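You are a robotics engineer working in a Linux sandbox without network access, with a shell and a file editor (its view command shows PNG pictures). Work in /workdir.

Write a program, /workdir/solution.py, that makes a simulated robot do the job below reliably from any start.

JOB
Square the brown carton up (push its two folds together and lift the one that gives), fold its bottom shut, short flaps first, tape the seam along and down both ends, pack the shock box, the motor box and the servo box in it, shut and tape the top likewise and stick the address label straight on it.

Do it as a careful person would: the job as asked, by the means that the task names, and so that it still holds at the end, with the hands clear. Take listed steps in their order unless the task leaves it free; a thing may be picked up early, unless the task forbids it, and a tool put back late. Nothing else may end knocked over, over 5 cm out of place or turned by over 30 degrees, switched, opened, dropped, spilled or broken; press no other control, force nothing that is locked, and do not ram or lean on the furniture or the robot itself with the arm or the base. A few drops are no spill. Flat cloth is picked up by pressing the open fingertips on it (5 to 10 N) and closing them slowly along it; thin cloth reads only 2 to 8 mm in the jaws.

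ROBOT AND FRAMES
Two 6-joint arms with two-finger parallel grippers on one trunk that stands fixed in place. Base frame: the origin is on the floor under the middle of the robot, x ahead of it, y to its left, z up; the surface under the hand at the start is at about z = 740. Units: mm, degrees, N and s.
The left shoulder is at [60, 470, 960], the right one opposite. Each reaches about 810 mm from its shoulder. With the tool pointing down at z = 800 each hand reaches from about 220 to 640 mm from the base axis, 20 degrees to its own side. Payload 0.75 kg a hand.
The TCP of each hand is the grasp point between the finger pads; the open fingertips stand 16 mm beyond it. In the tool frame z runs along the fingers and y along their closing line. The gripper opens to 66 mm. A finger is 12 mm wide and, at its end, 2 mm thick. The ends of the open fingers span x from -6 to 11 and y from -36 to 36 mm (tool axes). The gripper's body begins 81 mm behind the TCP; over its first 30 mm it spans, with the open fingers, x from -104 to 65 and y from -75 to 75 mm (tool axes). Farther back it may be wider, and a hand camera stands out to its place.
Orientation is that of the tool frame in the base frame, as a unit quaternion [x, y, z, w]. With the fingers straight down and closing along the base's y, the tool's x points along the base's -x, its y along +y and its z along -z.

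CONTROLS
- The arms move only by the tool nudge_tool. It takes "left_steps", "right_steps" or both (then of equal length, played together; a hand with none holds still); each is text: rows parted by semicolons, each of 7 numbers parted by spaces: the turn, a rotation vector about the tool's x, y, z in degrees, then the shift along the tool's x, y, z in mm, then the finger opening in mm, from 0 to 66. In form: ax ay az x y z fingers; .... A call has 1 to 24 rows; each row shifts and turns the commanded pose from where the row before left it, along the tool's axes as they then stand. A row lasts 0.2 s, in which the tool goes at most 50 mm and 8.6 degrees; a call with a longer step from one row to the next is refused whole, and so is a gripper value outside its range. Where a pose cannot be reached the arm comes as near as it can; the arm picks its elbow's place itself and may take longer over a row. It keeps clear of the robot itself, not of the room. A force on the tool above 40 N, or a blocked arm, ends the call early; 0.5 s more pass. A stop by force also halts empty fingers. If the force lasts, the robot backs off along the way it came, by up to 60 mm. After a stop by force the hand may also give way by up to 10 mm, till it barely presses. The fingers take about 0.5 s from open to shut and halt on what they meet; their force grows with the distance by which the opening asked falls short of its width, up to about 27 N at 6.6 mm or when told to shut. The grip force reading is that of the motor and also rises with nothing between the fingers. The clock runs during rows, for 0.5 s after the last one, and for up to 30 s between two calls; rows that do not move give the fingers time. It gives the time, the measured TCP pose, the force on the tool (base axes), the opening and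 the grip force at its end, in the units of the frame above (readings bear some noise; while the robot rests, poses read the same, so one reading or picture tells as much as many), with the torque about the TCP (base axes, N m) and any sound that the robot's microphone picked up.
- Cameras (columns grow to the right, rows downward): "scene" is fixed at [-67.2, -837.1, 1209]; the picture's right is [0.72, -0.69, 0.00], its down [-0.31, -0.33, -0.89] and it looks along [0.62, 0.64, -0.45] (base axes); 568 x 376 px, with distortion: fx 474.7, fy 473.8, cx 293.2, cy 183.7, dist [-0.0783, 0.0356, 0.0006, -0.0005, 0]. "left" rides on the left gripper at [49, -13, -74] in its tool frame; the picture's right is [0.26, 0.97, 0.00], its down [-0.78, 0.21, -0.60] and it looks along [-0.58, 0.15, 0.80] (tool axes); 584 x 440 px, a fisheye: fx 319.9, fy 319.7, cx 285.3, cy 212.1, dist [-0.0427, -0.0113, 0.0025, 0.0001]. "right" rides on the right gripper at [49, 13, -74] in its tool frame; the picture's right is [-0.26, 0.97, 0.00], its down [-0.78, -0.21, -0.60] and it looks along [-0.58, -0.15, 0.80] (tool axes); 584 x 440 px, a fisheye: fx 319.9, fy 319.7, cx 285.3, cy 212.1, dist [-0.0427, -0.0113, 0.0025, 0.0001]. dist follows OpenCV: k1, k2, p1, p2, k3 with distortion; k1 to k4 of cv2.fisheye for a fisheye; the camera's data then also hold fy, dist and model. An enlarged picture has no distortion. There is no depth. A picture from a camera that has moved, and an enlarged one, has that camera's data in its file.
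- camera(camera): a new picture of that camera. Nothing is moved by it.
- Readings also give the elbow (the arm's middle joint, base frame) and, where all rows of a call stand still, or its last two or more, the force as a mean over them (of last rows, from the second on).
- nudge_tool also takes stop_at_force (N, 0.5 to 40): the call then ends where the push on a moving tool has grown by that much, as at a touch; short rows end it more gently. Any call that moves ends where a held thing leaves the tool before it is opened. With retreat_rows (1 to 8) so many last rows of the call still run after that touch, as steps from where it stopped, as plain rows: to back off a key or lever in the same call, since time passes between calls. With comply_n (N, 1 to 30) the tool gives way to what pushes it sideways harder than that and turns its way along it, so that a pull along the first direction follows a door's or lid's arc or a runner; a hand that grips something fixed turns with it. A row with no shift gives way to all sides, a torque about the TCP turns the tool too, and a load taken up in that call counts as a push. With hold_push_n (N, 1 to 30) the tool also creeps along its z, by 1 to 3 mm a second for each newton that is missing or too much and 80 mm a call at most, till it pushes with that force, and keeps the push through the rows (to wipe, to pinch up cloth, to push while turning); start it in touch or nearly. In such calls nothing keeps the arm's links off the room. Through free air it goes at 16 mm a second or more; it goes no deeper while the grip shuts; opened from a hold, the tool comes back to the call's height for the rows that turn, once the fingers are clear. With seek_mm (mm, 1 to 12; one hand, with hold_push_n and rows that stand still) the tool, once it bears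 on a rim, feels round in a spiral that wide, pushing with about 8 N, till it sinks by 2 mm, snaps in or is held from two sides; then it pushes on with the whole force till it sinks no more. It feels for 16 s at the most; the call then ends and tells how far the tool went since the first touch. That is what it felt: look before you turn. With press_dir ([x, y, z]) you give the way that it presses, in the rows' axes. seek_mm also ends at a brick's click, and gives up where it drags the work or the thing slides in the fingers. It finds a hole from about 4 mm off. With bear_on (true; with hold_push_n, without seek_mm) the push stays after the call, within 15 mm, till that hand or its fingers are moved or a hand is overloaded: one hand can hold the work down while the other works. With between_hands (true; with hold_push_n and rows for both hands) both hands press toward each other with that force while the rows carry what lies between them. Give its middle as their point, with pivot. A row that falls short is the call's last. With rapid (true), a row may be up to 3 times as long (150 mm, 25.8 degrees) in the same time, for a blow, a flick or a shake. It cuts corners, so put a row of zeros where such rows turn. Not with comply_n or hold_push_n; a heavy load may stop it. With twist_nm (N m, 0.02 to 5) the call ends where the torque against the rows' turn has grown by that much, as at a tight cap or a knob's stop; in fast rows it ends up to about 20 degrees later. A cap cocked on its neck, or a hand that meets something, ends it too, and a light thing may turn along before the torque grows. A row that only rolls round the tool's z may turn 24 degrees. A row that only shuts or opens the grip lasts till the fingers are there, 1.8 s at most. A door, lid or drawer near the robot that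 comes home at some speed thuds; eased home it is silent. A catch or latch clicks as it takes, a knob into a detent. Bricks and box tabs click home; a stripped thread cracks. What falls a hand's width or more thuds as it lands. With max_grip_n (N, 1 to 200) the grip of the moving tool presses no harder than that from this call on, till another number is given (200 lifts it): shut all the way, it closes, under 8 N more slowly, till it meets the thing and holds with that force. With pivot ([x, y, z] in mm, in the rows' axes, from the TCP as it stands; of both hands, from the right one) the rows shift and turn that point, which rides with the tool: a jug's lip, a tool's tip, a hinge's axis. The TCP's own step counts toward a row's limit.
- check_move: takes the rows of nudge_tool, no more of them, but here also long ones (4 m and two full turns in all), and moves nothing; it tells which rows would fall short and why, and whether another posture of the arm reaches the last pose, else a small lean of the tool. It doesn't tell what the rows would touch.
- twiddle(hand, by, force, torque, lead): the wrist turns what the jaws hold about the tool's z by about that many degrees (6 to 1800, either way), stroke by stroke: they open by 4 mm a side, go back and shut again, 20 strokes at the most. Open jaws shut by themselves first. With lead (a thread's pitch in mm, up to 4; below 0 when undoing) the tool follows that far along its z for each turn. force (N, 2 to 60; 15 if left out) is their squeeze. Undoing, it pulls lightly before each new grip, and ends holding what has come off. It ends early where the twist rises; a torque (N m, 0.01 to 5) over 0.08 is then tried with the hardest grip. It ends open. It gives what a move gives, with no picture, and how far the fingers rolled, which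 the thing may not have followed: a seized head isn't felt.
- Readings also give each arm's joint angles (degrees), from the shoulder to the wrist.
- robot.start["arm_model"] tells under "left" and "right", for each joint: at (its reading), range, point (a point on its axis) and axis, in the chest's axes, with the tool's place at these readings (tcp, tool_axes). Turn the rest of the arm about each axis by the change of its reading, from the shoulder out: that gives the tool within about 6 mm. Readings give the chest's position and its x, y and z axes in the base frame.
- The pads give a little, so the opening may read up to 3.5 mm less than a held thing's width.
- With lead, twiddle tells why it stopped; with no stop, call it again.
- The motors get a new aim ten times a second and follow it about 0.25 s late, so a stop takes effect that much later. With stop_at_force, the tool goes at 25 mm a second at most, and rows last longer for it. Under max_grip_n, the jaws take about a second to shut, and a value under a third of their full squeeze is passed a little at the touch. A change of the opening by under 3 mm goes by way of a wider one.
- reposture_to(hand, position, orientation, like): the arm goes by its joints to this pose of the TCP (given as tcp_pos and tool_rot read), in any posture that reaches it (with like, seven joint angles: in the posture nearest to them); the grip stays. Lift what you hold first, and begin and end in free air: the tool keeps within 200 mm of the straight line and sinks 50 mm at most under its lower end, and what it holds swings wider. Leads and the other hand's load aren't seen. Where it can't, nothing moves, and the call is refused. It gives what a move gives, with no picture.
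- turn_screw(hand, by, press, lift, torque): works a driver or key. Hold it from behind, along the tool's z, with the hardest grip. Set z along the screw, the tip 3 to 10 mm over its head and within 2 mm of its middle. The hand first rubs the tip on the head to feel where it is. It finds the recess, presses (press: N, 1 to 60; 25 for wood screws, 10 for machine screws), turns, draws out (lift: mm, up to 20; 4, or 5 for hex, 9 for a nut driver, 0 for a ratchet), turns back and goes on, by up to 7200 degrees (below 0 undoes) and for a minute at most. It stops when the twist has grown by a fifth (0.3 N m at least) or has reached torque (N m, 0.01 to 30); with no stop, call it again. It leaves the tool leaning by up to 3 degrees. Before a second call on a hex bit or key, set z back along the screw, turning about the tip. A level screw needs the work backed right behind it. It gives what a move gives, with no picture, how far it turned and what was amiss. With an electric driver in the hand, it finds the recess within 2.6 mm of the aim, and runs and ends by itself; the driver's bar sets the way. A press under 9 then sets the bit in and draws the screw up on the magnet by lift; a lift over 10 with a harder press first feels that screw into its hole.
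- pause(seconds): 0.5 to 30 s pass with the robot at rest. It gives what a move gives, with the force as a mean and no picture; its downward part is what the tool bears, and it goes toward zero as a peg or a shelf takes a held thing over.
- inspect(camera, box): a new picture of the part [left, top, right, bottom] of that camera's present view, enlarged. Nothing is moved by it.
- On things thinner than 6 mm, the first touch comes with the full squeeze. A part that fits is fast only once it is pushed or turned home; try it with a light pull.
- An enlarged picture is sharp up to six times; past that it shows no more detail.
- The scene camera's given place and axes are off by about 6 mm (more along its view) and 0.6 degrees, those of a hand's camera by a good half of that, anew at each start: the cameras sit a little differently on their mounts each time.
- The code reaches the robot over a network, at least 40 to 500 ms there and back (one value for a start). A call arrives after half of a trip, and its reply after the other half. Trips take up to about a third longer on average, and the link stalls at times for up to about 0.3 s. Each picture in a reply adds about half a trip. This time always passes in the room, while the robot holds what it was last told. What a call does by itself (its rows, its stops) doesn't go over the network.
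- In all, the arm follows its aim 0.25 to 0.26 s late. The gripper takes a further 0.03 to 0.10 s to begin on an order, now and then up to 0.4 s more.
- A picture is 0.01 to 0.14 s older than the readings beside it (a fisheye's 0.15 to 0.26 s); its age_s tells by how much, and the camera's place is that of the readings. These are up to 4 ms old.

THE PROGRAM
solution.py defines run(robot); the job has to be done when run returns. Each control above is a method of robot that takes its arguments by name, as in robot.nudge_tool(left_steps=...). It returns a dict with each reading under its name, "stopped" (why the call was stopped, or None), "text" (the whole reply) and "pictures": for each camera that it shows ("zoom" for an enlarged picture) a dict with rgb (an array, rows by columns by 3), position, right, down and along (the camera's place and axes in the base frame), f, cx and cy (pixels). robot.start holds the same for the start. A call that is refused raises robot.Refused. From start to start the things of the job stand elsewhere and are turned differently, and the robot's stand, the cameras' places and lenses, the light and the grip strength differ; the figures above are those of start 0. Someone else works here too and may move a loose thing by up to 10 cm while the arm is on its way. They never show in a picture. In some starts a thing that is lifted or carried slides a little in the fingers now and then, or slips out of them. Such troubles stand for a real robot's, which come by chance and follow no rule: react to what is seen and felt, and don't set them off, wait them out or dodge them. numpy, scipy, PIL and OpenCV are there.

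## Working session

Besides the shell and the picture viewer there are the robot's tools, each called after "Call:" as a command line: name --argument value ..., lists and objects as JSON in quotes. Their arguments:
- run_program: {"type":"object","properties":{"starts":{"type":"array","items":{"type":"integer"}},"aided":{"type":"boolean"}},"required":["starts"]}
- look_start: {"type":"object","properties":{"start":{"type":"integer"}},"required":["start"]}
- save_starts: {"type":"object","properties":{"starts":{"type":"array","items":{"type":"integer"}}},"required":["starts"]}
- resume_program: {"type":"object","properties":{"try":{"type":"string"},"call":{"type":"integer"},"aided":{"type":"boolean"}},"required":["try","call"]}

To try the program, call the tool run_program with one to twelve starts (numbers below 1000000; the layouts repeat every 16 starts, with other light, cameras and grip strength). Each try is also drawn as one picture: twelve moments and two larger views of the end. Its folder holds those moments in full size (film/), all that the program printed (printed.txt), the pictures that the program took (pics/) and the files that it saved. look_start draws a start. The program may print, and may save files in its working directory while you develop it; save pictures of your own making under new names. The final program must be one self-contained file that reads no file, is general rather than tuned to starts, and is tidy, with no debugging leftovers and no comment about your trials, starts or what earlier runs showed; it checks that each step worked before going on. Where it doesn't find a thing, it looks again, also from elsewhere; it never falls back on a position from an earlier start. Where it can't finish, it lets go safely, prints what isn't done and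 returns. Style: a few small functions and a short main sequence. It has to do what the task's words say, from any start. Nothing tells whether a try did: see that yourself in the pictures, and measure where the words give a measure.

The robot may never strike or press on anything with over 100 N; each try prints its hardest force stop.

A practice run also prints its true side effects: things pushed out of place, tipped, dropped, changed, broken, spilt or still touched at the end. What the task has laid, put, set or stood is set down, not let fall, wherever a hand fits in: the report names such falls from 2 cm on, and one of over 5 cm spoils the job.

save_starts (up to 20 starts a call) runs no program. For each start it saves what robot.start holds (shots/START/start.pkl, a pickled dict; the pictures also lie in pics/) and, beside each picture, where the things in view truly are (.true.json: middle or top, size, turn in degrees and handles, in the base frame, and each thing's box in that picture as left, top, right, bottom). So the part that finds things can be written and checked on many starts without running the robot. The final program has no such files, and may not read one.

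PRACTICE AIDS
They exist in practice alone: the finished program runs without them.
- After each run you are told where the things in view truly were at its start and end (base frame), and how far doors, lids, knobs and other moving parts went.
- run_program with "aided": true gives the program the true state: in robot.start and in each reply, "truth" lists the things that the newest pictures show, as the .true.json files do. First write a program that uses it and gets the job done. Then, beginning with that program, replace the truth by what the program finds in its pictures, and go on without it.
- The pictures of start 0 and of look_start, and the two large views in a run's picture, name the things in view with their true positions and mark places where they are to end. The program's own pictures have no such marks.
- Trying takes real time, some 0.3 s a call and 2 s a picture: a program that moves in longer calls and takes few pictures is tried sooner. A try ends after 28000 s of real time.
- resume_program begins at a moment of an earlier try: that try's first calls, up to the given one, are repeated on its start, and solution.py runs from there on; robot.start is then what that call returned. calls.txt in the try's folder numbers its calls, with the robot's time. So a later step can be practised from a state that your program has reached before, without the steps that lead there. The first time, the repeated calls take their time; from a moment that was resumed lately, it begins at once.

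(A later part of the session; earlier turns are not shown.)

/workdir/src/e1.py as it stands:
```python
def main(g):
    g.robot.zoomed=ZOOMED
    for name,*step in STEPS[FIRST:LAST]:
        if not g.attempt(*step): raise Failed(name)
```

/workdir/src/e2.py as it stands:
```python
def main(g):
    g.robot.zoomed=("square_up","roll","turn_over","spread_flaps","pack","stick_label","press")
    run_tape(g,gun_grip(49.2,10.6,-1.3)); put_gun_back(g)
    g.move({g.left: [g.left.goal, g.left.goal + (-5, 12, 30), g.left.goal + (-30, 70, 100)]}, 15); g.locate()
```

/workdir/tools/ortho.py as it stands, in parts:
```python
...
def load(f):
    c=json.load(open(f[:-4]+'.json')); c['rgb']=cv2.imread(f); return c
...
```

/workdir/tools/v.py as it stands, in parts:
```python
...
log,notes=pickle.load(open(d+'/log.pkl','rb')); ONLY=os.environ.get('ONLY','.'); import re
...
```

```bash
cd /workdir; cat src/vision.py; cat src/dbg.py; cat tools/mk.py
```

```text
# ---------------------------------------------------------------- seeing

# Ranges of hue (degrees) and strength in the plane of log(red / green) and log(blue / green).
COLOURS = {"card": (-70, -42, 0.19, 0.68), "amber": (-72, -49, 0.6, 1.6), "taped card": (-72, -42, 0.19, 1.6),
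           "red": (-22, 10, 0.55, 3), "purple": (35, 85, 0.25, 3), "blue": (110, 165, 0.3, 3), "green": (-175, -115, 0.27, 3)}
BOXES = {"shock box": ("blue", 120, 42, 24), "motor box": ("green", 76, 42, 42), "servo box": ("purple", 62, 46, 32)}


def morph(mask, operation, size):
    return cv2.morphologyEx(np.uint8(mask), operation, cv2.getStructuringElement(cv2.MORPH_ELLIPSE, (size, size)))


class View:
    """A hand camera's picture, white-balanced on its greys."""

    def __init__(self, picture, arm):
        self.arm, self.angles = arm, arm.angles
        self.given = Pose(picture["position"], axes(picture["along"], picture["right"]))
        self.focus, self.middle = np.array([picture["f"], picture["fy"]]), np.array([picture["cx"], picture["cy"]])
        self.slants = np.linspace(0, 1.5, 300)
        self.radii = self.slants * np.polyval([*picture["dist"][::-1], 1], self.slants ** 2)
        self.rgb = np.ascontiguousarray(picture["rgb"], np.uint8)
        smooth = cv2.GaussianBlur(np.float32(self.rgb), (0, 0), 0.8)
        tint = np.log((smooth[..., ::2] + 4) / (smooth[..., 1:2] + 4))
        grey = (abs(tint).max(2) < 0.2) & (smooth[..., 1] > 70)
        grey[0, 0] = True
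        tint -= np.median(tint[grey], 0)
        self.light = smooth.max(2) / max(np.median(smooth.max(2)[grey]), 70)
        self.hue, self.strength = heading(tint.T).T, np.linalg.norm(tint, axis=2)
        dark = morph((self.light < 0.5) & (self.strength < 0.22), cv2.MORPH_OPEN, 7)
        self.rim = np.pad(np.zeros_like(dark[4:-4, 4:-4]), 4, constant_values=1) > 0
        self.hands = (morph(dark, cv2.MORPH_DILATE, 9) > 0) | self.rim
        self.place()

    def place(self):
        self.pose = self.arm.correction(self.angles) @ self.given @ self.arm.mount

    @functools.cache
    def mask(self, colour):
        white = (self.light > 1.22) & (self.strength < 0.3)
        if colour == "white":
            return morph(morph(white & (self.strength < 0.15), cv2.MORPH_CLOSE, 15), cv2.MORPH_OPEN, 9)
        low, high, weak, strong = COLOURS[colour]
        mask = (low < self.hue) & (self.hue < high) & (weak < self.strength) & (self.strength < strong)
        mask = morph(mask & (self.light > 0.12), cv2.MORPH_OPEN, 5 if "card" in colour else 3)
        if colour in ("blue", "green", "purple"):
            mask |= morph(mask, cv2.MORPH_DILATE, 41) & white & ((self.strength < 0.12) | (abs(self.hue + 55) > 40))
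        return morph(mask, cv2.MORPH_CLOSE, 9 if "card" in colour else 5)

    def hidden(self, colour):
        """Where an outline may be cut off. The label lies on something as dark as the hands."""
        return self.rim if colour == "white" else self.hands

    def rays(self, pixels):
        """The directions, in the camera's axes, in which pixels look."""
        off = (np.reshape(pixels, (-1, 2)) - self.middle) / self.focus
        radius = np.linalg.norm(off, axis=1, keepdims=True) + 1e-9
        slant = np.interp(radius, self.radii, self.slants)
        return np.column_stack([off / radius * np.sin(slant), np.cos(slant)])

    def pixels(self, points):
        ahead = self.pose.inverse().at(points)
        aside = np.linalg.norm(ahead[..., :2], axis=-1, keepdims=True) + 1e-9
        radius = np.interp(np.arctan2(aside, ahead[..., 2:]), self.slants, self.radii)
        return ahead[..., :2] / aside * radius * self.focus + self.middle

    def sample(self, image, points):
        """The values of image where it shows a grid of points."""
        return cv2.remap(np.float32(image), np.float32(self.pixels(points)), None, cv2.INTER_LINEAR)

    def misses(self, rays, solids):
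        """By how many pixels each ray passes outside the convex solids."""
        least = np.ones(len(rays))
        for solid in solids:
            corners = (solid - self.pose.p) @ self.pose.R
            sides = np.cross(corners[:, None], corners).reshape(-1, 3)
            sides = sides[((sides @ corners.T).max(1) < 1e-3) & sides.any(1)]
            if len(sides):
                least = np.minimum(least, (rays @ sides.T / np.linalg.norm(sides, axis=1)).max(1))
        return self.focus[0] * least + 0.5

    def outline(self, colour, solids, slack, most=250):
        """Rays along the uncovered edges of the patches of that colour which lie about the solids."""
        found = [np.zeros((0, 3))]
        for patch in cv2.findContours(self.mask(colour), cv2.RETR_EXTERNAL, cv2.CHAIN_APPROX_NONE)[0]:
            rays = self.rays(patch)
            off = self.misses(rays, solids)
            if cv2.contourArea(patch) > 80 and off.min() < 1:
                found.append(rays[(off < slack) & ~self.hidden(colour)[patch[:, 0, 1], patch[:, 0, 0]]])
        rays = np.vstack(found)
        return rays[::1 + len(rays) // most]

    def filled(self, colour, solids):
        """For points within the solids that are in plain view, whether they show that colour."""
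        points = np.vstack([0.85 * solid + 0.15 * solid.mean(0) for solid in solids])[None]
        shown = self.sample(morph(self.mask(colour), cv2.MORPH_DILATE, 7), points)[0] > 0.5
        return shown[shown | (self.sample(~self.hidden(colour), points)[0] > 0.5)]


def soften(errors, scale):
    """Makes least squares care ever less for errors beyond scale."""
    return np.sign(errors) * np.sqrt(np.log1p((errors / scale) ** 2))


def search(views, colour, z, length, width, near=None):
    """The x, y and yaw at which a rectangle of that colour shows best at height z."""
    grid = np.stack(np.meshgrid(np.arange(120, 780, 4.0), np.arange(-850, 520, 4.0), [z]), -1)[:, :, 0]
    shown = sum(view.sample(view.mask(colour), grid) for view in views)
    seen = sum(view.sample(view.mask(colour) | ~view.hidden(colour), grid) for view in views)
    votes = (2 * shown - seen) / (seen + 0.5)
    half = int(np.hypot(length, width) / 8) + 5
    dy, dx = 4 * np.mgrid[-half:half + 1, -half:half + 1]
    found = []
    for yaw in range(-90, 90, 6):
        out = np.maximum(abs(dx * cos(yaw) + dy * sin(yaw)) - length / 2, abs(dy * cos(yaw) - dx * sin(yaw)) - width / 2)
        score = cv2.filter2D(votes, -1, np.float32(1.6 * (out < 0) - 0.6 * (out < 16)), borderType=cv2.BORDER_CONSTANT)
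        if near is not None:
            score *= np.linalg.norm(grid[..., :2] - near[:2], axis=2) < 150
        found.append((score.max(), *grid.reshape(-1, 3)[score.argmax(), :2], yaw))
    return np.array(max(found)[1:])


def fit(views, model, guess, spread, slack=30):
    """Fits the numbers of model, which gives solids by colour, to the outlines in views.

    Returns the numbers and, from 0 to 1, how well the model then agrees with the views."""
    guess, spread = np.array(guess, float), np.array(spread, float)

    def errors(steps):
        solids = model(guess + steps * spread)
        return np.concatenate([view.misses(rays, solids[colour]) for view, colour, rays in sights])

    steps = np.zeros(len(guess))
    for scale in (slack * 0.4, 4, 1.5):
        shown = model(guess + steps * spread).items()
        sights = [(view, colour, view.outline(colour, solids, slack)) for view in views for colour, solids in shown]
        steps = least_squares(lambda s: np.r_[soften(errors(s), scale), s], steps, max_nfev=12).x
        slack = min(slack, 30)
    numbers, left = guess + steps * spread, abs(errors(steps))
    filled = np.concatenate([view.filled(*shape) for view in views for shape in model(numbers).items()])
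    return numbers, (left < 3).sum() / (len(left) + 20) * filled.sum() / (len(filled) + 0.1)


def best(fits):
    return max(fits, key=lambda found: found[1])


def matches(views):
    """For each spot that shows in two views: their numbers and the two rays."""
    finder, spots, pairs = cv2.SIFT_create(1500, contrastThreshold=0.03), [], []
    for i, view in enumerate(views):
        grey = cv2.resize(cv2.cvtColor(view.rgb, cv2.COLOR_RGB2GRAY), None, fx=2, fy=2, interpolation=cv2.INTER_CUBIC)
        points, marks = finder.detectAndCompute(grey, cv2.resize(np.uint8(~view.hands), None, fx=2, fy=2))
        if len(points) < 20:
            continue
        rays = view.rays((cv2.KeyPoint_convert(points) - 0.75) / 2)
        for j, other_rays, other_marks in spots:
            same = [a for a, b in cv2.BFMatcher().knnMatch(marks, other_marks, k=2) if a.distance < 0.7 * b.distance]
            if len(same) >= 15:
                pairs += [(i, j, rays[m.queryIdx], other_rays[m.trainIdx]) for m in same[::1 + len(same) // 60]]
        spots.append((i, rays, marks))
    if len(pairs) < 100:
        raise Failed("too little shows to calibrate the arms")
    return map(np.array, zip(*pairs))


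def calibrate(arms, views, flat):
    """Finds the joint offsets and camera mounts with which the views agree and the flat carton lies on the table."""
    first, second, first_rays, second_rays = matches(views)
    edges = [view.outline("card", flat_carton(flat)["card"], 30, 120) for view in views]
    spread = np.array([1, 0.6, 0.6, 2, 2, 3] + [0.35] * 3 + [3.5] * 3)

    def errors(steps):
        for arm, numbers in zip(arms, steps[3:].reshape(2, -1) * spread):
            arm.offsets, arm.mount = numbers[:6], Pose(numbers[9:], turn(numbers[6:9]))
        for view in views:
            view.place()
        R, p = np.array([view.pose.R for view in views]), np.array([view.pose.p for view in views])
        a, b = np.einsum("nij,nj->ni", R[first], first_rays), np.einsum("nij,nj->ni", R[second], second_rays)
        across = np.cross(p[second] - p[first], [a, b])
        apart = views[0].focus[0] * (across[0] * b).sum(1) / np.sqrt((across ** 2).sum((0, 2)) + 1)
        solids = flat_carton(flat + steps[:3] * 30)["card"]
        return np.concatenate([apart] + [view.misses(rays, solids) / 2 for view, rays in zip(views, edges)])

    steps = np.zeros(27)
    for scale in (15, 4, 1):
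        steps = least_squares(lambda s: np.r_[soften(errors(s), scale), s], steps, max_nfev=10).x
    return np.median(abs(errors(steps)))


# ---------------------------------------------------------------- the shapes of the things

def block(x, y, z):
    return np.array([(a, b, c) for a in x for b in y for c in z], float)


def drum(x, y, radius, z):
    return np.array([(x + radius * cos(a), y + radius * sin(a), c) for a in range(0, 360, 24) for c in z])


# The height of the carton's upper creases after none, one and two quarter turns.
STANCES = UPSIDE_DOWN, ON_ITS_SIDE, UPRIGHT = 171, 156, 101
# The tape gun, from the middle of its handle: x toward its head, z up as it lies on the table.
ROLLER = np.array([234.5, -32.5, 0])
HANDLE = block((-64, 64), (-9, 9), (-14, 14))
GUN_SIDE = {"red": [HANDLE, drum(123, 26.7, 36.2, (25.5,))]}
GUN_FRONT = {"red": [HANDLE], "amber": [drum(123, 26.7, 50.5, (-24, 24)), block((150, 235), (-10,), (-24, 24)),
                                        drum(*ROLLER[:2], 12, (-24, 24))]}


def tape_gun(pose, parts=GUN_SIDE):
    return {colour: [pose.at(solid) for solid in solids] for colour, solids in parts.items()}


def flat_carton(numbers):
    sheets = [block((-126, 126), (-178, 28), (12.3,)), block((-122.5, 122.5), (28, 176), (10,)),
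              block((-50, 50), (-181, 181), (10,)), block((-126, 126), (-28, 178), (3.5,))]
    return {"card": [placed(*numbers).at(sheet) for sheet in sheets]}


def standing_carton(numbers, height):
    """Numbers: x, y, yaw, skew, and how far the left, near, right and far upper flaps are folded in."""
    place, skew = placed(*numbers[:3]), np.eye(3) + np.outer(Y, X) * sin(numbers[3])
    solids = [block((-108, 108), (-89, 89) if height == ON_ITS_SIDE else (-78, 78), (0, height))]
    for k, angle in enumerate(numbers[4:]):
        out, half, z = (76, 103, 3.5) if k % 2 else (106, 72, 0)
        flap = Pose(R=turn(Z, 90 * k)) @ Pose((out, 0, height + z), turn(Y, -angle))
        solids.append(flap.at(block((0,), (-half, half), (0, 74))))
    return {"taped card": [place.at(solid @ skew) for solid in solids]}


def hanging_label(hand, numbers):
    """Numbers: how far the label's held end lies ahead of and beside hand, its yaw, and the droop of its free thirds."""
    x, y, yaw, *droops = numbers
    joint, solids = hand @ placed(x, y, yaw, 0), []
    for droop in (0, *droops):
        solids.append((joint @ Pose(R=turn(Y, droop))).at(block((0, 38), (-38, 38), (0,))))
        joint = joint @ Pose(turn(Y, droop) @ X * 38)
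    return {"white": solids}


def find_flat(views, near=None):
    return fit(views, flat_carton, search(views, "card", TABLE + 10, 250, 360, near), (30, 30, 15))


def find_gun(views, near=None):
    x, y, yaw = search(views, "red", TABLE + 38, 120, 24, near)
    return best(fit(views, lambda n: tape_gun(placed(*n, TABLE + 29)), (x, y, yaw + more), (20, 20, 15)) for more in (0, 180))


def find_label(views, near=None, height=75):
    sheet = block((-57, 57), (-38, 38), (height,))
    guess = search(views, "white", TABLE + height, 114, 76, near)
    return fit(views, lambda n: {"white": [placed(*n).at(sheet)]}, guess, (15, 15, 10), 12)


def find_box(name, views, near=None):
    colour, length, width, height = BOXES[name]
    solid = block((1 - length / 2, length / 2 - 1), (1 - width / 2, width / 2 - 1), (4, height + 2))
    x, y, yaw = search(views, colour, TABLE + height * 0.8, length, width, near)
    return best(fit(views, lambda n: {colour: [placed(*n).at(solid)]}, (x, y, yaw + more), (20, 20, 40)) for more in (0, 60, -60))


FINDERS = {"flat carton": find_flat, "tape gun": find_gun, "address label": find_label,
           **{name: functools.partial(find_box, name) for name in BOXES}}




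# ---- development aids (not part of the final program)
import copy, pickle, sys, time, traceback
np.set_printoptions(precision=1, suppress=True, linewidth=200)
def freeze(o):
    if isinstance(o, Pose): return ("P", o.p.tolist(), np.asarray(o.R).tolist(), None if o.gap is None else float(o.gap))
    if isinstance(o, np.ndarray): return ("A", o.tolist())
    if isinstance(o, dict): return {k: freeze(v) for k, v in o.items()}
    if isinstance(o, (np.floating, np.integer)): return float(o)
    return o
def thaw(o):
    if isinstance(o, tuple) and o and o[0] == "P": return Pose(o[1], np.array(o[2]), o[3])
    if isinstance(o, tuple) and o and o[0] == "A": return np.array(o[1])
    if isinstance(o, dict): return {k: thaw(v) for k, v in o.items()}
    return o
def state(g):
    return freeze({"g": {k: v for k, v in vars(g).items() if k not in ("robot", "arms", "left", "right", "reply", "views")}, **{a.name: vars(a) for a in g.arms}})
def where(skip=2):
    fr = sys._getframe(skip); out = []
    while fr and fr.f_code.co_name != "main":
        if fr.f_code.co_name not in ("move", "grip", "attempt", "<lambda>", "<genexpr>", "wait", "see", "best", "f", "fit"): out.append(f"{fr.f_code.co_name}:{fr.f_lineno}")
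        fr = fr.f_back
    return out or ["main:0"]
class Spy:
    zoomed = (); cams = {}
    def __init__(s, robot): s.r = robot; s.start = robot.start; s.Refused = robot.Refused; s.n = 0; s.log = []; s.rig = None
    def __getattr__(s, k):
        def f(**kw):
            if k == "reposture_to" and "STATE" in globals() and not s.rig: return
            s.n += 1; g = s.rig; w = where()
            if "DRY" in globals(): s.r.where, s.r.rig = w, g
            r = getattr(s.r, k)(**kw)
            keep = {a: b for a, b in r.items() if a not in ("pictures", "text", "arm_model") and (a != "truth" or r.get("pictures"))}
            keep["extra"] = [l for l in r["text"].split("\n") if "stopped" in l or "reach" in l or "heard" in l]
            s.log.append((s.n, k, {a: "steps" in a or b for a, b in kw.items()}, keep, g and state(g), w))
            if g and k == "nudge_tool" and "DRY" not in globals() and (r["stopped"] or not w[0].startswith("travel") and any(x.split(":")[0] in s.zoomed for x in w[:1])):
                cam = s.cams.get(w[0].split(":")[0])
                if cam: s.camera(camera=cam)
                else: zoom(g)
            return r
        return f
def zoom(g, P=None, half=190):
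    if P is None: P = g.carton.p if g.carton else np.array([450, -260, 800])
    c = SCENE[0] = SCENE[0] or g.robot.start.get("pictures", {}).get("scene") or g.robot.camera(camera="scene")["pictures"]["scene"]
    q = np.array([c["right"], c["down"], c["along"]]) @ (P - np.array(c["position"]))
    u, v, k = c["cx"] + c["f"] * q[0] / q[2], c["cy"] + c["f"] * q[1] / q[2], c["f"] * half / q[2]; H, W = c["rgb"].shape[:2]
    g.robot.inspect(camera="scene", box=[int(b) for b in [max(0, u - 1.4 * k), max(0, v - k), min(W, u + 1.4 * k), min(H, v + k)]])
SCENE = [None]; NOTES = []; SPY = []
def noting(fn, name):
    def f(*a, **k):
        out = fn(*a, **k); NOTES.append((SPY[0].n, name, where(), copy.deepcopy(out))); return out
    return f
def run(robot):
    global fit, calibrate
    if "DRY" not in globals(): fit, calibrate = noting(fit, "fit"), noting(calibrate, "cal")
    spy = Spy(robot); SPY[:] = [spy]; g = Bench(spy); spy.rig = g
    if "STATE" in globals():
        spy.n += STATE[0]; st = thaw(STATE[1]); vars(g).update(st["g"])
        for a in g.arms: vars(a).update(st[a.name])
        g.read(g.reply)
    Failed.__init__ = lambda e, *a: (NOTES.append((spy.n, "FAIL", where(), a)), Exception.__init__(e, *a))[1]
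    try: main(g)
    except Failed as e: print("FAILED", e)
    except Exception: print("FAILED", traceback.format_exc())
    finally:
        if "DRY" not in globals(): zoom(g); pickle.dump((spy.log, NOTES), open("log.pkl", "wb")); print(" " * 2700)
"""mk.py first:last [zoomed,names] [run:start:call] [e2.py] : builds solution.py from the parts. TRIES env limits attempts."""
import sys,pickle,glob,os
A=sys.argv[1:]; a,b=A[0].split(':')
src=''.join(open(f'src/{p}.py').read() for p in('core','vision','job','dbg'))+open('src/'+next((x for x in A if x.endswith('.py')),'e1.py')).read()
src+=f"\nFIRST,LAST,ZOOMED={a or 0},{b or 99},{tuple(next((x for x in A[1:] if ':' not in x and '.' not in x),'').split(','))}\n"
if 'TRIES' in os.environ: src=src.replace('for self.tried in range(4)','for self.tried in range(%s)'%os.environ['TRIES'])
for x in A[1:]:
    if x.count(':')==2:
        r,s,call=map(int,x.split(':')); d=f'runs/{r:03}_start{s}'; log=pickle.load(open(d+'/log.pkl','rb'))[0]
        st=[e for e in log if e[0]<=call][-1][4]; st['g']=([e for e in log if e[0]>call] or log[-1:])[0][4]['g']
        src+='\nSTATE='+repr((call,st))+'\n'
open('solution.py','w').write(src)
```

```bash
cd /workdir; cat tools/v.py; cat src/e1.py src/e2.py; cat tools/dry.py; cat tools/lw.py; cat tools/mv.py; cat tools/ed.py
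```

```text
"""v.py run [t lo hi]|[z lo hi cols scale]|[c lo hi]|[m lo hi]: notes, zooms, camera pictures with fits, moves"""
import sys; sys.path.insert(0,'tools')
from data import *
A=sys.argv[1:]; d=rd(A[0] if A else ''); mode=A[1] if len(A)>1 else 't'; lo,hi=(int(A[2]),int(A[3])) if len(A)>3 else (0,9999)
log,notes=pickle.load(open(d+'/log.pkl','rb')); ONLY=os.environ.get('ONLY','.'); import re
def truth(call):
    T={}
    for e in log:
        if e[0]<=call: T.update({t['name'].replace('brown carton ',''):dict(t,call=e[0]) for t in e[3].get('truth',[])})
    return T
if 't' in mode:
    print(d,open(d+'/printed.txt').read().strip()[-900:]); ev=[]
    for c,k,w,o in notes:
        if k=='fit':
            if any(c2==c and k2=='fit' and w2==w and o2[1]>o[1] for c2,k2,w2,o2 in notes) and 'survey' not in ''.join(w): continue
            if 'survey' in ''.join(w) and o[1]<.3: continue
            s=f'{o[0]} q{o[1]:.2f}'
            if w[0].startswith('locate'):
                t=truth(c).get('inside')
                if t: s+=f" true {np.round(t['top'][:2])} {t['yaw']%180:.0f} @{t['call']}"
        else: s=str(o)[:200]
        ev.append((c,k,wh(w),s))
    for e in log:
        if e[3]['extra']: ev.append((e[0],'x',wh(e[5]),' '.join(e[3]['extra'])[:200]))
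    for e in sorted(ev,key=lambda e:e[0]):
        if lo<=e[0]<=hi and re.search(ONLY,e[2]+e[1]): print(re.sub(' +',' ',' '.join(map(str,e))))
if 'm' in mode:
    for e in log:
        if lo<=e[0]<=hi and e[1] in('nudge_tool','pause') and e[4] and re.search(ONLY,' '.join(e[5])):
            s=f"{e[0]} {e[3]['clock']:.0f}s {wh(e[5],1) if not e[5][0].startswith(('roll','travel')) else wh(e[5])}"
            for h in('left','right'):
                if h+'_steps' in e[2]:
                    a=Arm(h,1 if h=='right' else -1); vars(a).update(thaw(e[4][h])); a.read(e[3])
                    s+=f" {h[0].upper()}{np.round(a.goal.p).astype(int)} e{a.pose.p-a.goal.p} a{np.linalg.norm(rotvec(a.goal.R.T@a.pose.R)):.0f} g{a.pose.gap:.1f} f{np.round(a.force).astype(int)}"
            if e[1]!='pause': print(re.sub(' +',' ',s))
if 'z' in mode or 'c' in mode:
    S=[s for s in shots(d) if lo<=s[0]<=hi and ('z' if s[1]=='zoom' else 'c') in mode and s[1]!='scene' and re.search(ONLY,' '.join(s[6]))]; ims=[]
    for s in S:
        lab=f"{s[0]} {wh([x for x in s[6] if not x.startswith('zoom')],1)}"
        if s[1]=='zoom' or 'r' in mode: ims.append(bgr(s[2],lab)); continue
        v=view(s); ns=[n for n in notes if n[1]=='fit' and 0<=n[0]-s[0]<2]; m={}
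        if ns:
            c,_,w,(n,q)=max(ns,key=lambda n:n[3][1]); f=w[0].split(':')[0]; g=thaw(s[5]['g']); lab+=f' {q:.2f}'
            if f=='locate': m=standing_carton(n,g['carton'].p[2]-TABLE)
            if f=='find_flat': m=flat_carton(n)
            if f=='find_gun': m=tape_gun(placed(*n,TABLE+29))
            if f=='find_label': m={'white':[placed(*n).at(block((-57,57),(-38,38),(75,)))]}
            if f=='find_box':
                nm=min(BOXES.keys()&g['places'].keys(),key=lambda k:np.linalg.norm(g['places'][k].p[:2]-n[:2])); c_,a_,b_,h_=BOXES[nm]; m={c_:[placed(*n).at(block((1-a_/2,a_/2-1),(1-b_/2,b_/2-1),(4,h_+2)))]}
            if f=='take_gun': m=tape_gun(thaw(s[5]['right'])['pose']@gun_grip(*n).inverse(),GUN_SIDE if s[1]=='right' else GUN_FRONT)
        ims.append(show(v,m,lab))
    cols=int(A[4]) if len(A)>4 else 4 if len(ims)>6 else 3 if len(ims)>4 else 2
    sheet(ims,cols,float(A[5]) if len(A)>5 else min(1,2.6/cols)); print(len(ims),'pictures')
def main(g):
    g.robot.zoomed=ZOOMED
    for name,*step in STEPS[FIRST:LAST]:
        if not g.attempt(*step): raise Failed(name)
def main(g):
    g.robot.zoomed=("square_up","roll","turn_over","spread_flaps","pack","stick_label","press")
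    run_tape(g,gun_grip(49.2,10.6,-1.3)); put_gun_back(g)
    g.move({g.left: [g.left.goal, g.left.goal + (-5, 12, 30), g.left.goal + (-30, 70, 100)]}, 15); g.locate()
"""dry.py starts... [v]: kinematic dry run of solution.py with the true places in place of vision."""
import sys,os,pickle,json,io,contextlib,re
sys.path[:0]=['.','src']; sys.dont_write_bytecode=True
import numpy as np, lib0
from lib0 import *
import solution as S
GUN={0:(402,-645,1),1:(405,-630,0),2:(443,-558,3),3:(488,-603,2),4:(378,-568,0),5:(483,-568,-1),6:(435,-467,-4),7:(448,-562,-3),9:(438,-445,-1),10:(437,-571,-3),11:(436,-556,6),13:(455,-580,0),15:(503,-643,1),8:(460,-525,0),12:(460,-620,0),14:(470,-600,0)}
LIM=np.array([[-175,175],[-104,70],[12,170],[-165,165],[-105,126],[-175,175]])
TRUTH=pickle.load(open('tmp/truth.pkl','rb')) if os.path.exists('tmp/truth.pkl') else {}
GOALS={L:[],R_:[]}; row=S.Arm.row
S.Arm.row=lambda a,p,f:(GOALS[a.name].append(p),row(a,p,f))[1]
class Mock:
    class Refused(Exception): pass
    def __init__(s,n):
        s.start=pickle.load(open(f'shots/{n}/start.pkl','rb')); s.T={}
        for c in ['scene','right','left']:
            for t in json.load(open(f'shots/{n}/pics/000_{c}.true.json'))['things']: s.T[t['name']]=t
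        s.T.update(TRUTH.get(n,{})); s.w={}; s.t=0; s.n=0
        s.P={h:(np.array(s.start[h+'_tcp_pos']),Rot.from_quat(s.start[h+'_tool_rot']).as_matrix()) for h in SH}
        s.q={h:np.delete(s.start[h+'_joint angles'],2) for h in SH}; s.g={L:66,R_:66}; s.A=dict(s.P)
    def reply(s):
        r=dict(s.start); r['text']=''; r['stopped']=None
        for h in SH:
            r[h+'_tcp_pos']=list(s.P[h][0]); r[h+'_tool_rot']=list(Rot.from_matrix(s.P[h][1]).as_quat()); r[h+'_joint angles']=list(np.insert(s.q[h],2,0)); r[h+'_grip_width']=s.g[h]
        return r
    def nudge_tool(s,left_steps=None,right_steps=None,**o):
        s.n+=1; w=s.w.setdefault((' '.join(x[:11]+x[x.index(':'):] if len(x)>15 else x for x in s.where[:3]),s.rig.carton and int(s.rig.carton.p[2])),{}); g=s.rig
        rows={h:[[float(x) for x in r.split()] for r in t.split(';')] for h,t in ((L,left_steps),(R_,right_steps)) if t}
        N=len(next(iter(rows.values()))); s.t+=N*.2+.8
        for k in range(N):
            for h in rows:
                r=rows[h][k]; p,R=s.P[h]; p,R=s.P[h]=(p+R@r[3:6],R@Rot.from_rotvec(r[:3],degrees=True).as_matrix()); s.g[h]=r[6]
                if np.linalg.norm(r[:3])>8.6 or np.linalg.norm(r[3:6])>50: w[h,'LONGROW']=1
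                qs=[ik(h,p,R,f) for f in (1,-1)]; G=GOALS[h].pop(0)
                if qs[0] is None: w[h,'STRETCH']=round(reach(h,p,R)); continue
                q=min(qs,key=lambda q:abs(q-s.q[h]).max())
                if abs(q-s.q[h]).max()>35: w[h,'JUMP']=np.round(q).astype(int)
                s.q[h]=q
                if (q<LIM[:,0]+2).any() or (q>LIM[:,1]-2).any(): w[h,'LIMIT']=np.round(q).astype(int)
                p,R=s.A[h]=(G.at(-S.Arm.TIP),G.R)
                if k%2 and k<N-1: continue
                o_=L if h==R_ else R_; near=np.linalg.norm(s.P[L][0]-s.P[R_][0])<260
                if near: other=cKDTree(np.vstack(list(hand_points(o_,*s.A[o_],s.g[o_]).values())))
                for part,P in hand_points(h,p,R,r[6]).items():
                    ds={}
                    for n,pl in g.places.items():
                        if n=='tape gun':
                            if part!='finger' or 'gun' not in s.where[0]:
                                if not any('take_gun' in x or 'run_tape' in x or 'put_gun' in x for x in s.where): ds['gun']=min(box_dist(P,pl.at(c)+Z*29,pl.R,z) for c,z in (((0,0,0),(120,22,34)),((123,26,0),(100,100,50)),((123,26,0),(30,30,58)),((205,-15,0),(85,60,52))))
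                        elif n=='address label': ds['feeder']=box_dist(P,pl.at((26,0,37)),pl.R,(120,118,75))
                        elif n in S.BOXES and not(part=='finger' and re.search('box|pack',s.where[0])): ds[n[:5]]=box_dist(P,pl.at(Z*(6+S.BOXES[n][3]/2)),pl.R,S.BOXES[n][1:])
                    if g.carton and not s.where[0].startswith('roll_quarter'):
                        C=g.carton; H=C.p[2]-740; free=s.where[0].startswith('travel')
                        if free or part!='finger': ds['carton']=box_dist(P,C.p-Z*H/2,C.R,(214,155,H))+(0 if free else 6)
                        if free:
                            for k2,a in enumerate(g.flaps):
                                F=C@S.Pose(R=turn(Z,90*k2))@S.Pose(X*(76 if k2%2 else 106),turn(Y,-a)); ds['carton']=min(ds['carton'],box_dist(P,F.at(Z*38),F.R,(4,206 if k2%2 else 144,76)))
                    ds['platform']=box_dist(P,[-35,0,790],np.eye(3),[400,1300,90])
                    if part not in('forearm','wrist'): ds['body']=box_dist(P,SH[h]-[0,0,40],np.eye(3),[150,150,230])
                    if part!='finger': ds['table']=P[:,2].min()-740
                    ds['leaflet']=(650+(P[:,2]-740)*.25-P[:,0]).min()
                    if near: ds['hand']=other.query(P)[0].min()-5
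                    for nm,d in ds.items():
                        if d<8: w[h,part,nm]=min(round(d),w.get((h,part,nm),99))
        return s.reply()
    def __getattr__(s,k):
        def f(**kw): s.t+=kw.get('seconds',0)+.3; s.n+=1; return s.reply()
        return f
from scipy.spatial import cKDTree
def dry(n):
    [v.clear() for v in GOALS.values()]; m=Mock(n); S.DRY=True; T=m.T
    def finder(name,x,y,yaw,d=(0,0,0)):
        def f(views,near=None):
            g=m.rig
            if name=='flat carton' and name in g.places:
                fr=sys._getframe(2); return ([*fr.f_locals['goal'].p[:2],-3] if fr.f_locals.get('_') else [*g.places[name].p[:2],g.places[name].yaw]),1
            if name in g.places: return [*g.places[name].p[:2],g.places[name].yaw],1
            return [*S.placed(x,y,yaw).at(d)[:2],yaw],1
        S.FINDERS[name]=f
    t=T.get('brown carton') or {8:dict(centre=(512,-172),yaw=-85),14:dict(centre=(458,-222),yaw=-84)}[n]; finder('flat carton',*t['centre'][:2],t['yaw']+90,(0,-75,0)); finder('tape gun',*GUN[n],(-93.5,-17.6,0))
    t=T['label feeder']; finder('address label',*t['centre'][:2],t['yaw']+90,(-26,0,0))
    for b in S.BOXES: finder(b,*T[b]['centre'][:2],T[b]['yaw'])
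    S.find_label=lambda v,p,h:(np.array([*p[:2],116]),1); S.find_flat=S.FINDERS['flat carton']; S.View=lambda *a:None; S.calibrate=lambda *a:0; S.require=lambda *a:None
    S.fit=lambda v,mo,guess,sp,sl=0:(np.array((float(os.environ.get('GAM',10)),0,0) if len(guess)==3 else guess,float),1)
    S.Bench.amber=lambda g,sp:-abs(S.STANCES.index(round(g.carton.p[2]-740))-sys._getframe(1).f_locals.get('k',0))
    S.View=lambda *a:type('V',(),dict(sample=lambda *a:np.ones(9),mask=lambda *a:0))()
    for k,v in getattr(S,'DRYFIX',{}).items(): setattr(S,k,v)
    ch=S.Bench.__dict__.get('ch') or S.Bench.choose; S.Bench.ch=ch
    def choose(g,arm,paths,*a):
        p=ch(g,arm,paths,*a); e=g.merit(arm,p)
        if e<3 and not re.search('merit|genexpr',sys._getframe(2).f_code.co_name) and sys._getframe(1).f_code.co_name!='at_box': m.w.setdefault((' '.join(S.where(1)[1:3]),0),{})[arm.name,'merit']=round(e)
        return p
    S.Bench.choose=choose
    with contextlib.redirect_stdout(io.StringIO()) as o: S.run(m)
    return n,m.rig.work.p[1],round(m.t),m.n,o.getvalue().strip(),{k:w for k,w in m.w.items() if w}
if __name__=='__main__':
    import multiprocessing as mp
    ns=[int(a) for a in sys.argv[1:] if a.isdigit()] or range(16); allw={}
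    for n,wy,t,c,o,w in mp.Pool(2).map(dry,ns):
        print(f'{n}:W{wy:.0f},{t}s,{c}',o[-120:].replace('\n',' '),end=' ')
        for k,v in w.items():
            for kk,vv in v.items(): allw.setdefault(k,{}).setdefault(kk,[]).append((n,vv))
    print()
    for k,v in allw.items():
        if re.search(os.environ.get('ONLY','.'),k[0]):
            print(*k,'|',*[kk[0][0].upper()+'/'+'/'.join(kk[1:])+'='+(' '.join(f'{n}:{x}' for n,x in vv) if len(vv)<4 and np.ndim(vv[0][1])==0 else f'{min(x for n,x in vv) if np.ndim(vv[0][1])==0 else vv[0][1]}@'+(','.join(str(n) for n,x in vv) if len(vv)<len(ns) else 'all')).replace('  ',' ').replace('  ',' ')+';' for kk,vv in v.items()])
"""lw.py regex run:start...: roller place (from the hand's reading) and forces in the carton's frame during run_tape"""
import sys,re; sys.path.insert(0,'tools')
from data import *
for r in sys.argv[2:]:
    log,notes=pickle.load(open(rd(r)+'/log.pkl','rb')); line=''; last=None
    for e in log:
        if e[1]=='nudge_tool' and e[5][0].startswith('roll:') and re.search(sys.argv[1],e[5][1]):
            n=[x for x in notes if x[0]<e[0] and 'take_gun' in x[2][0] and x[1]=='fit'][-1]; g=thaw(e[4]['g']); C=g['carton']
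            if n[0]!=last: line+=f"\n{r[-4:]} {e[0]} H{C.p[2]-740:.0f} {np.round(n[3][0]).astype(int)}"; last=n[0]
            a=Arm('right',1); vars(a).update(thaw(e[4]['right'])); a.read(e[3]); G=C.inverse()@a.pose@gun_grip(*n[3][0]).inverse()
            p=G.at(ROLLER)-8*Z; lean=np.degrees(np.arctan2(-G.R[0,0],-G.R[2,0])); f=C.R.T@a.force
            h=''.join(x.partition('heard:')[2] for x in e[3]['extra']).replace('rip','r').replace('snap','S').replace(', ','').strip()
            line+=f" | {p[0]:.0f},{p[1]:.0f},{p[2]:.0f} l{lean:.0f} f{f[0]:.0f},{f[2]:.0f} g{a.pose.gap:.1f} {h}"
    print(re.sub(' +',' ',line.strip()))
"""how the carton moved in each tape run (its own axes), and the left hand's hold"""
import sys,re; sys.path.insert(0,'tools')
from data import *
for r in sys.argv[1:]:
    log,notes=pickle.load(open(rd(r)+'/log.pkl','rb')); loc=[x for x in notes if x[1]=='fit' and x[2][0].startswith('locate')]
    for a,b in zip(loc,loc[1:]):
        es=[e for e in log if a[0]-6<e[0]<b[0] and e[1]=='nudge_tool']
        if not any(e[5][0].startswith('roll:') for e in es): continue
        A,B=placed(*a[3][0][:3]),placed(*b[3][0][:3]); D=A.inverse()@B; s=f'{r[-4:]} {b[0]} moved {D.p[0]:.0f},{D.p[1]:.0f} yaw {D.yaw:.1f}'
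        for e in es:
            if 'left_steps' in e[2] and np.linalg.norm(e[4]['left']['push'][1])>10:
                m=Arm('left',-1); vars(m).update(thaw(e[4]['left'])); m.read(e[3])
                s+=f" | L e{np.round(A.R.T@(m.pose.p-m.goal.p)).astype(int)} f{np.round(A.R.T@m.force).astype(int)} tilt{np.degrees(np.arccos(-m.goal.R[2,2])):.0f} str{m.stretch(m.goal):.0f} q2 {m.angles[1]:.0f}"
        print(re.sub(' +',' ',s))
def edit(f,*pairs):
    s=open(f).read()
    for a,b in zip(pairs[::2],pairs[1::2]):
        if isinstance(a,tuple):
            i=s.index(a[0]); j=s.index(a[1],i) if a[1] else len(s); s=s[:i]+b+s[j:]
        else:
            assert s.count(a)==1,(s.count(a),a); s=s.replace(a,b)
    open(f,'w').write(s)
```

```bash
cd /workdir; python3 tools/v.py 65:1604 t 0 200 | cut -c1-220 | head -60
```

```text
runs/065_start1604 Trouble: the flat carton does not slide
Trouble: the flat carton does not slide
Trouble: the flat carton does not slide
Trouble: the flat carton does not slide
FAILED square the carton up
34 cal survey:654 0.48448913010476147
34 fit find_flat:552 survey:656 [ 363.1 -226.1 5.3] q0.96
34 fit find_gun:557 survey:656 [ 297. -586.8 0.5] q0.84
34 fit find_gun:557 survey:656 [ 296.5 -586.8 180.3] q0.67
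34 fit find_label:563 survey:656 [519.1 11.7 5.8] q0.53
34 fit find_box:570 survey:656 [293.5 182.1 71.2] q0.38
34 fit find_box:570 survey:656 [293.5 182.2 71.2] q0.38
34 fit find_box:570 survey:656 [293.5 182.1 71.2] q0.38
34 fit find_box:570 survey:656 [ 391.4 214. -112.1] q0.43
34 fit find_box:570 survey:656 [ 391.3 214. -112.1] q0.43
34 fit find_box:570 survey:656 [352. 103.2 69.5] q0.51
34 fit find_box:570 survey:656 [352. 103.2 69.6] q0.51
34 fit find_box:570 survey:656 [352. 103.2 69.5] q0.51
39 fit find_flat:552 find:672 [ 362.9 -225.6 5.2] q0.91
46 fit find_flat:552 find:672 [ 453.8 -240.8 26. ] q0.91
53 fit find_flat:552 find:672 [ 461.2 -245.5 28. ] q0.91
60 fit find_flat:552 find:672 [ 461.7 -245.3 28. ] q0.91
64 FAIL slide_into_r:757 pinch_upper_:763 ('the flat carton does not slide',)
74 fit find_flat:552 find:672 [ 461.1 -246.3 27.9] q0.91
81 fit find_flat:552 find:672 [ 461.1 -246.2 27.9] q0.91
88 fit find_flat:552 find:672 [ 461.1 -246.7 28. ] q0.91
95 fit find_flat:552 find:672 [ 461.5 -246.3 28. ] q0.91
99 FAIL slide_into_r:757 pinch_upper_:763 ('the flat carton does not slide',)
109 fit find_flat:552 find:672 [ 461.3 -246.9 28. ] q0.91
116 fit find_flat:552 find:672 [ 461.6 -247.3 28. ] q0.91
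123 fit find_flat:552 find:672 [ 462.1 -247. 27.9] q0.91
130 fit find_flat:552 find:672 [ 461.9 -247. 28.1] q0.91
134 FAIL slide_into_r:757 pinch_upper_:763 ('the flat carton does not slide',)
144 fit find_flat:552 find:672 [ 462.8 -247. 28.1] q0.91
151 fit find_flat:552 find:672 [ 462.7 -246.9 28.1] q0.91
158 fit find_flat:552 find:672 [ 462.1 -247.6 28.2] q0.91
165 fit find_flat:552 find:672 [ 462. -247.9 28.1] q0.91
169 FAIL slide_into_r:757 pinch_upper_:763 ('the flat carton does not slide',)
175 FAIL main:0 ('square the carton up',)
```

```bash
cd /workdir; python3 tools/v.py 65:1604 m 39 64 | cut -c1-200; python3 tools/v.py 65:1604 c 39 60 2; python3 - <<'E'
import sys; sys.path.insert(0,'tools')
from data import *
import glob
for d in sorted(glob.glob('runs/05[5-9]_*')+glob.glob('runs/06*')):
    try: log,notes=pickle.load(open(d+'/log.pkl','rb'))
    except Exception: continue
    f=[np.round(o[0]).astype(int).tolist() for c,k,w,o in notes if k=='fit' and w[0].startswith('find_flat') and 'survey' not in ''.join(w)]
    if f: print(d[5:],f[:5])
E
```

```text
40 82s travel:291 slide_into_r:753 R[ 364 -236 820] e[1. 0.1 0.5] a0 g66.0 f[ 0 -1 2]
41 84s slide_into_r:754 R[ 364 -236 750] e[ 1.9 -0.6 4.5] a0 g65.9 f[-3 -3 10]
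42 88s slide_into_r:755 R[ 454 -260 750] e[-3.1 2.7 3.7] a3 g66.0 f[-14 -5 22]
43 90s slide_into_r:756 R[ 454 -260 820] e[ 0.3 -3.3 -2.8] a0 g66.0 f[ 0 0 -4]
44 92s travel:291 find:670 R[ 285 -259 1036] e[ 0.8 -1.5 1.4] a0 g66.0 f[4 3 1]
47 96s travel:291 slide_into_r:753 R[ 458 -250 820] e[ 2.6 -1.3 -0.8] a0 g66.0 f[-5 -2 1]
48 98s slide_into_r:754 R[ 458 -250 750] e[ 3.3 -0.5 4.2] a1 g65.9 f[-2 -2 9]
49 102s slide_into_r:755 R[ 454 -260 750] e[0. 1.3 3.8] a2 g66.0 f[1 5 9]
50 103s slide_into_r:756 R[ 454 -260 820] e[ 1.4 -2.9 -1.1] a1 g66.0 f[ 1 0 -3]
51 106s travel:291 find:670 R[ 372 -262 1036] e[ 0.6 -0.4 -1.5] a0 g66.0 f[-1 0 -3]
54 110s travel:291 slide_into_r:753 R[ 466 -254 820] e[ 0.7 1.4 -0.3] a0 g66.0 f[-1 0 3]
55 112s slide_into_r:754 R[ 466 -254 750] e[2.5 0.5 4.1] a1 g65.9 f[-1 -2 10]
56 115s slide_into_r:755 R[ 454 -260 750] e[-3. 2.4 4. ] a1 g66.0 f[2 2 9]
57 117s slide_into_r:756 R[ 454 -260 820] e[ 0.7 -1.7 -0.8] a1 g66.0 f[-1 0 -4]
58 119s travel:291 find:670 R[ 379 -265 1036] e[ 1.3 -1.1 1. ] a0 g66.0 f[ 0 -1 -4]
61 123s travel:291 slide_into_r:753 R[ 466 -254 820] e[3.4 0. 1.5] a0 g66.0 f[0 0 2]
62 125s slide_into_r:754 R[ 466 -254 750] e[3. 0. 4.3] a1 g66.0 f[0 0 6]
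63 128s slide_into_r:755 R[ 454 -260 750] e[-2.9 2.5 3.9] a1 g66.0 f[3 4 7]
64 130s slide_into_r:756 R[ 454 -260 820] e[ 0.6 -1.6 -0. ] a0 g66.0 f[ 0 0 -3]
4 pictures
056_start0 [[460, -366, -1], [457, -332, -3]]
056_start15 [[493, -398, 5], [456, -328, -2]]
056_start2 [[393, -241, 6], [453, -249, -3]]
056_start6 [[495, -188, -6], [455, -178, -3]]
057_start0 [[460, -367, -1], [456, -330, -2]]
057_start15 [[493, -398, 5], [456, -327, -2], [456, -326, -2]]
057_start2 [[394, -242, 6], [454, -248, -3]]
057_start6 [[495, -188, -6], [456, -178, -4]]
060_start0 [[459, -365, -1], [457, -332, -2]]
060_start15 [[494, -398, 5], [458, -328, -2]]
060_start3 [[453, -293, 17], [459, -303, 4]]
060_start9 [[400, -196, 1], [454, -176, -3]]
061_start0 [[460, -366, -1], [458, -333, -3]]
061_start15 [[494, -398, 5], [458, -329, -2]]
061_start3 [[453, -293, 17], [461, -303, 3]]
061_start9 [[400, -197, 1], [454, -178, -3]]
065_start1600 [[460, -366, -1], [456, -330, -3]]
065_start1601 [[369, -316, 0], [456, -280, -3]]
065_start1604 [[363, -226, 5], [454, -241, 26], [461, -246, 28], [462, -245, 28], [461, -246, 28]]
065_start1605 [[433, -261, -5], [453, -250, -4], [448, -228, -3], [457, -252, -3]]
065_start1608 [[517, -247, 5], [464, -192, 3]]
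065_start1612 [[440, -300, 18], [452, -282, 4]]
065_start1614 [[470, -298, 6], [454, -267, 0]]
065_start1615 [[496, -398, 5], [458, -327, -2]]
```

View /workdir/tmp/m.jpg

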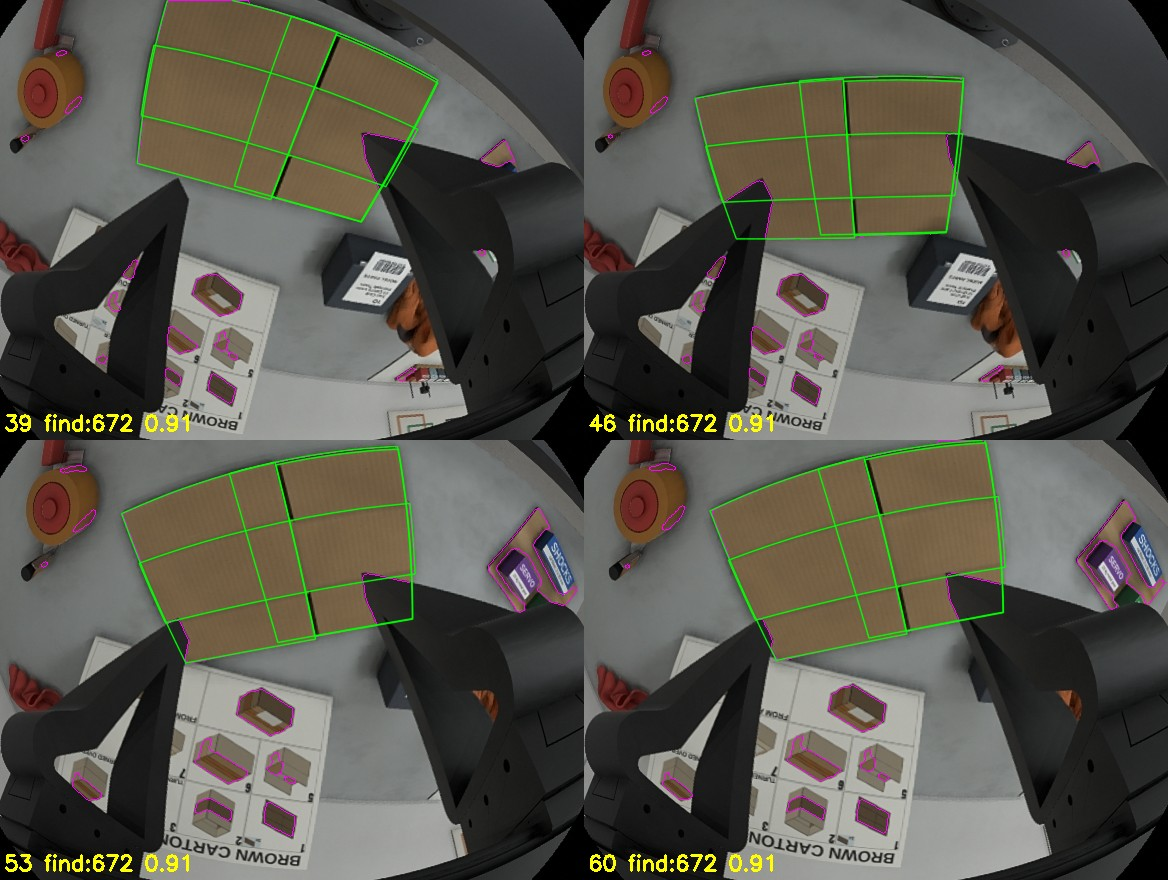

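```bash
cd /workdir; ONLY='take_gun|FAIL' python3 tools/v.py 65:1615 t 0 2000 | cut -c1-160 | head -40; for s in 1605 1608; do ONLY='stick_label' python3 tools/v.py 65:$s t 0 2000 | cut -c1-200; done; ONLY='stick_label' python3 tools/v.py 64:9 t 0 2000 | cut -c1-200; ONLY='take_gun' python3 tools/v.py 65:1615 c 0 2000 3
```

```text
runs/065_start1615 Trouble: the tape does not take on the right end
Trouble: the tape does not take on the left end
Trouble: the tape does not take on the left end
Trouble: the tape does not take on the right end
FAILED tape the bottom
153 fit take_gun:992 tape_seam:1047 [29.5 6.6 15.6] q0.61
156 fit take_gun:992 tape_seam:1047 [28.6 10.8 14.4] q0.65
166 FAIL require:19 run_tape:1013 ('the tape does not take on the right end',)
199 fit take_gun:992 tape_seam:1047 [51.6 4.5 -4.3] q0.63
202 fit take_gun:992 tape_seam:1047 [51.1 6.7 -3.1] q0.64
218 FAIL require:19 run_tape:1027 ('the tape does not take on the left end',)
251 fit take_gun:992 tape_seam:1047 [48.8 6.5 -8.3] q0.53
254 fit take_gun:992 tape_seam:1047 [49.3 4.5 -7.1] q0.34
273 FAIL require:19 run_tape:1027 ('the tape does not take on the left end',)
305 fit take_gun:992 tape_seam:1047 [49.4 7.5 -7.7] q0.57
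308 fit take_gun:992 tape_seam:1047 [43.3 -3.2 3.1] q0.32
318 FAIL require:19 run_tape:1013 ('the tape does not take on the right end',)
328 FAIL main:0 ('tape the bottom',)
runs/065_start1605 Trouble: a hand cannot reach its place
509 fit stick_label:1201 [-5.2 4.1 -1.9 40.5 30.3] q0.66
535 fit locate:692 stick_label:1210 [ 388.1 -279.6 120.8 -2.4 90. 84. 90. 90. ] q0.70 true [ 384. -279.] 121 @535
535 fit find_label:563 stick_label:1211 [ 402.9 -267.4 -59.9] q0.83
runs/065_start1608 Trouble: the tape is not cut
551 fit stick_label:1201 [-10.8 4. 1. 36.2 32.3] q0.61
577 fit locate:692 stick_label:1210 [ 369.1 -224.2 117.2 -2.5 90. 90. 90. 90. ] q0.71 true [ 372. -222.] 117 @577
577 fit find_label:563 stick_label:1211 [ 380.7 -207.4 -65.2] q0.82
runs/064_start9 
535 fit locate:683 stick_label:1198 [ 371.3 -215.1 115.2 -4. 90. 91.5 90. 90. ] q0.79 true [ 372. -213.] 118 @385
12 pictures
```

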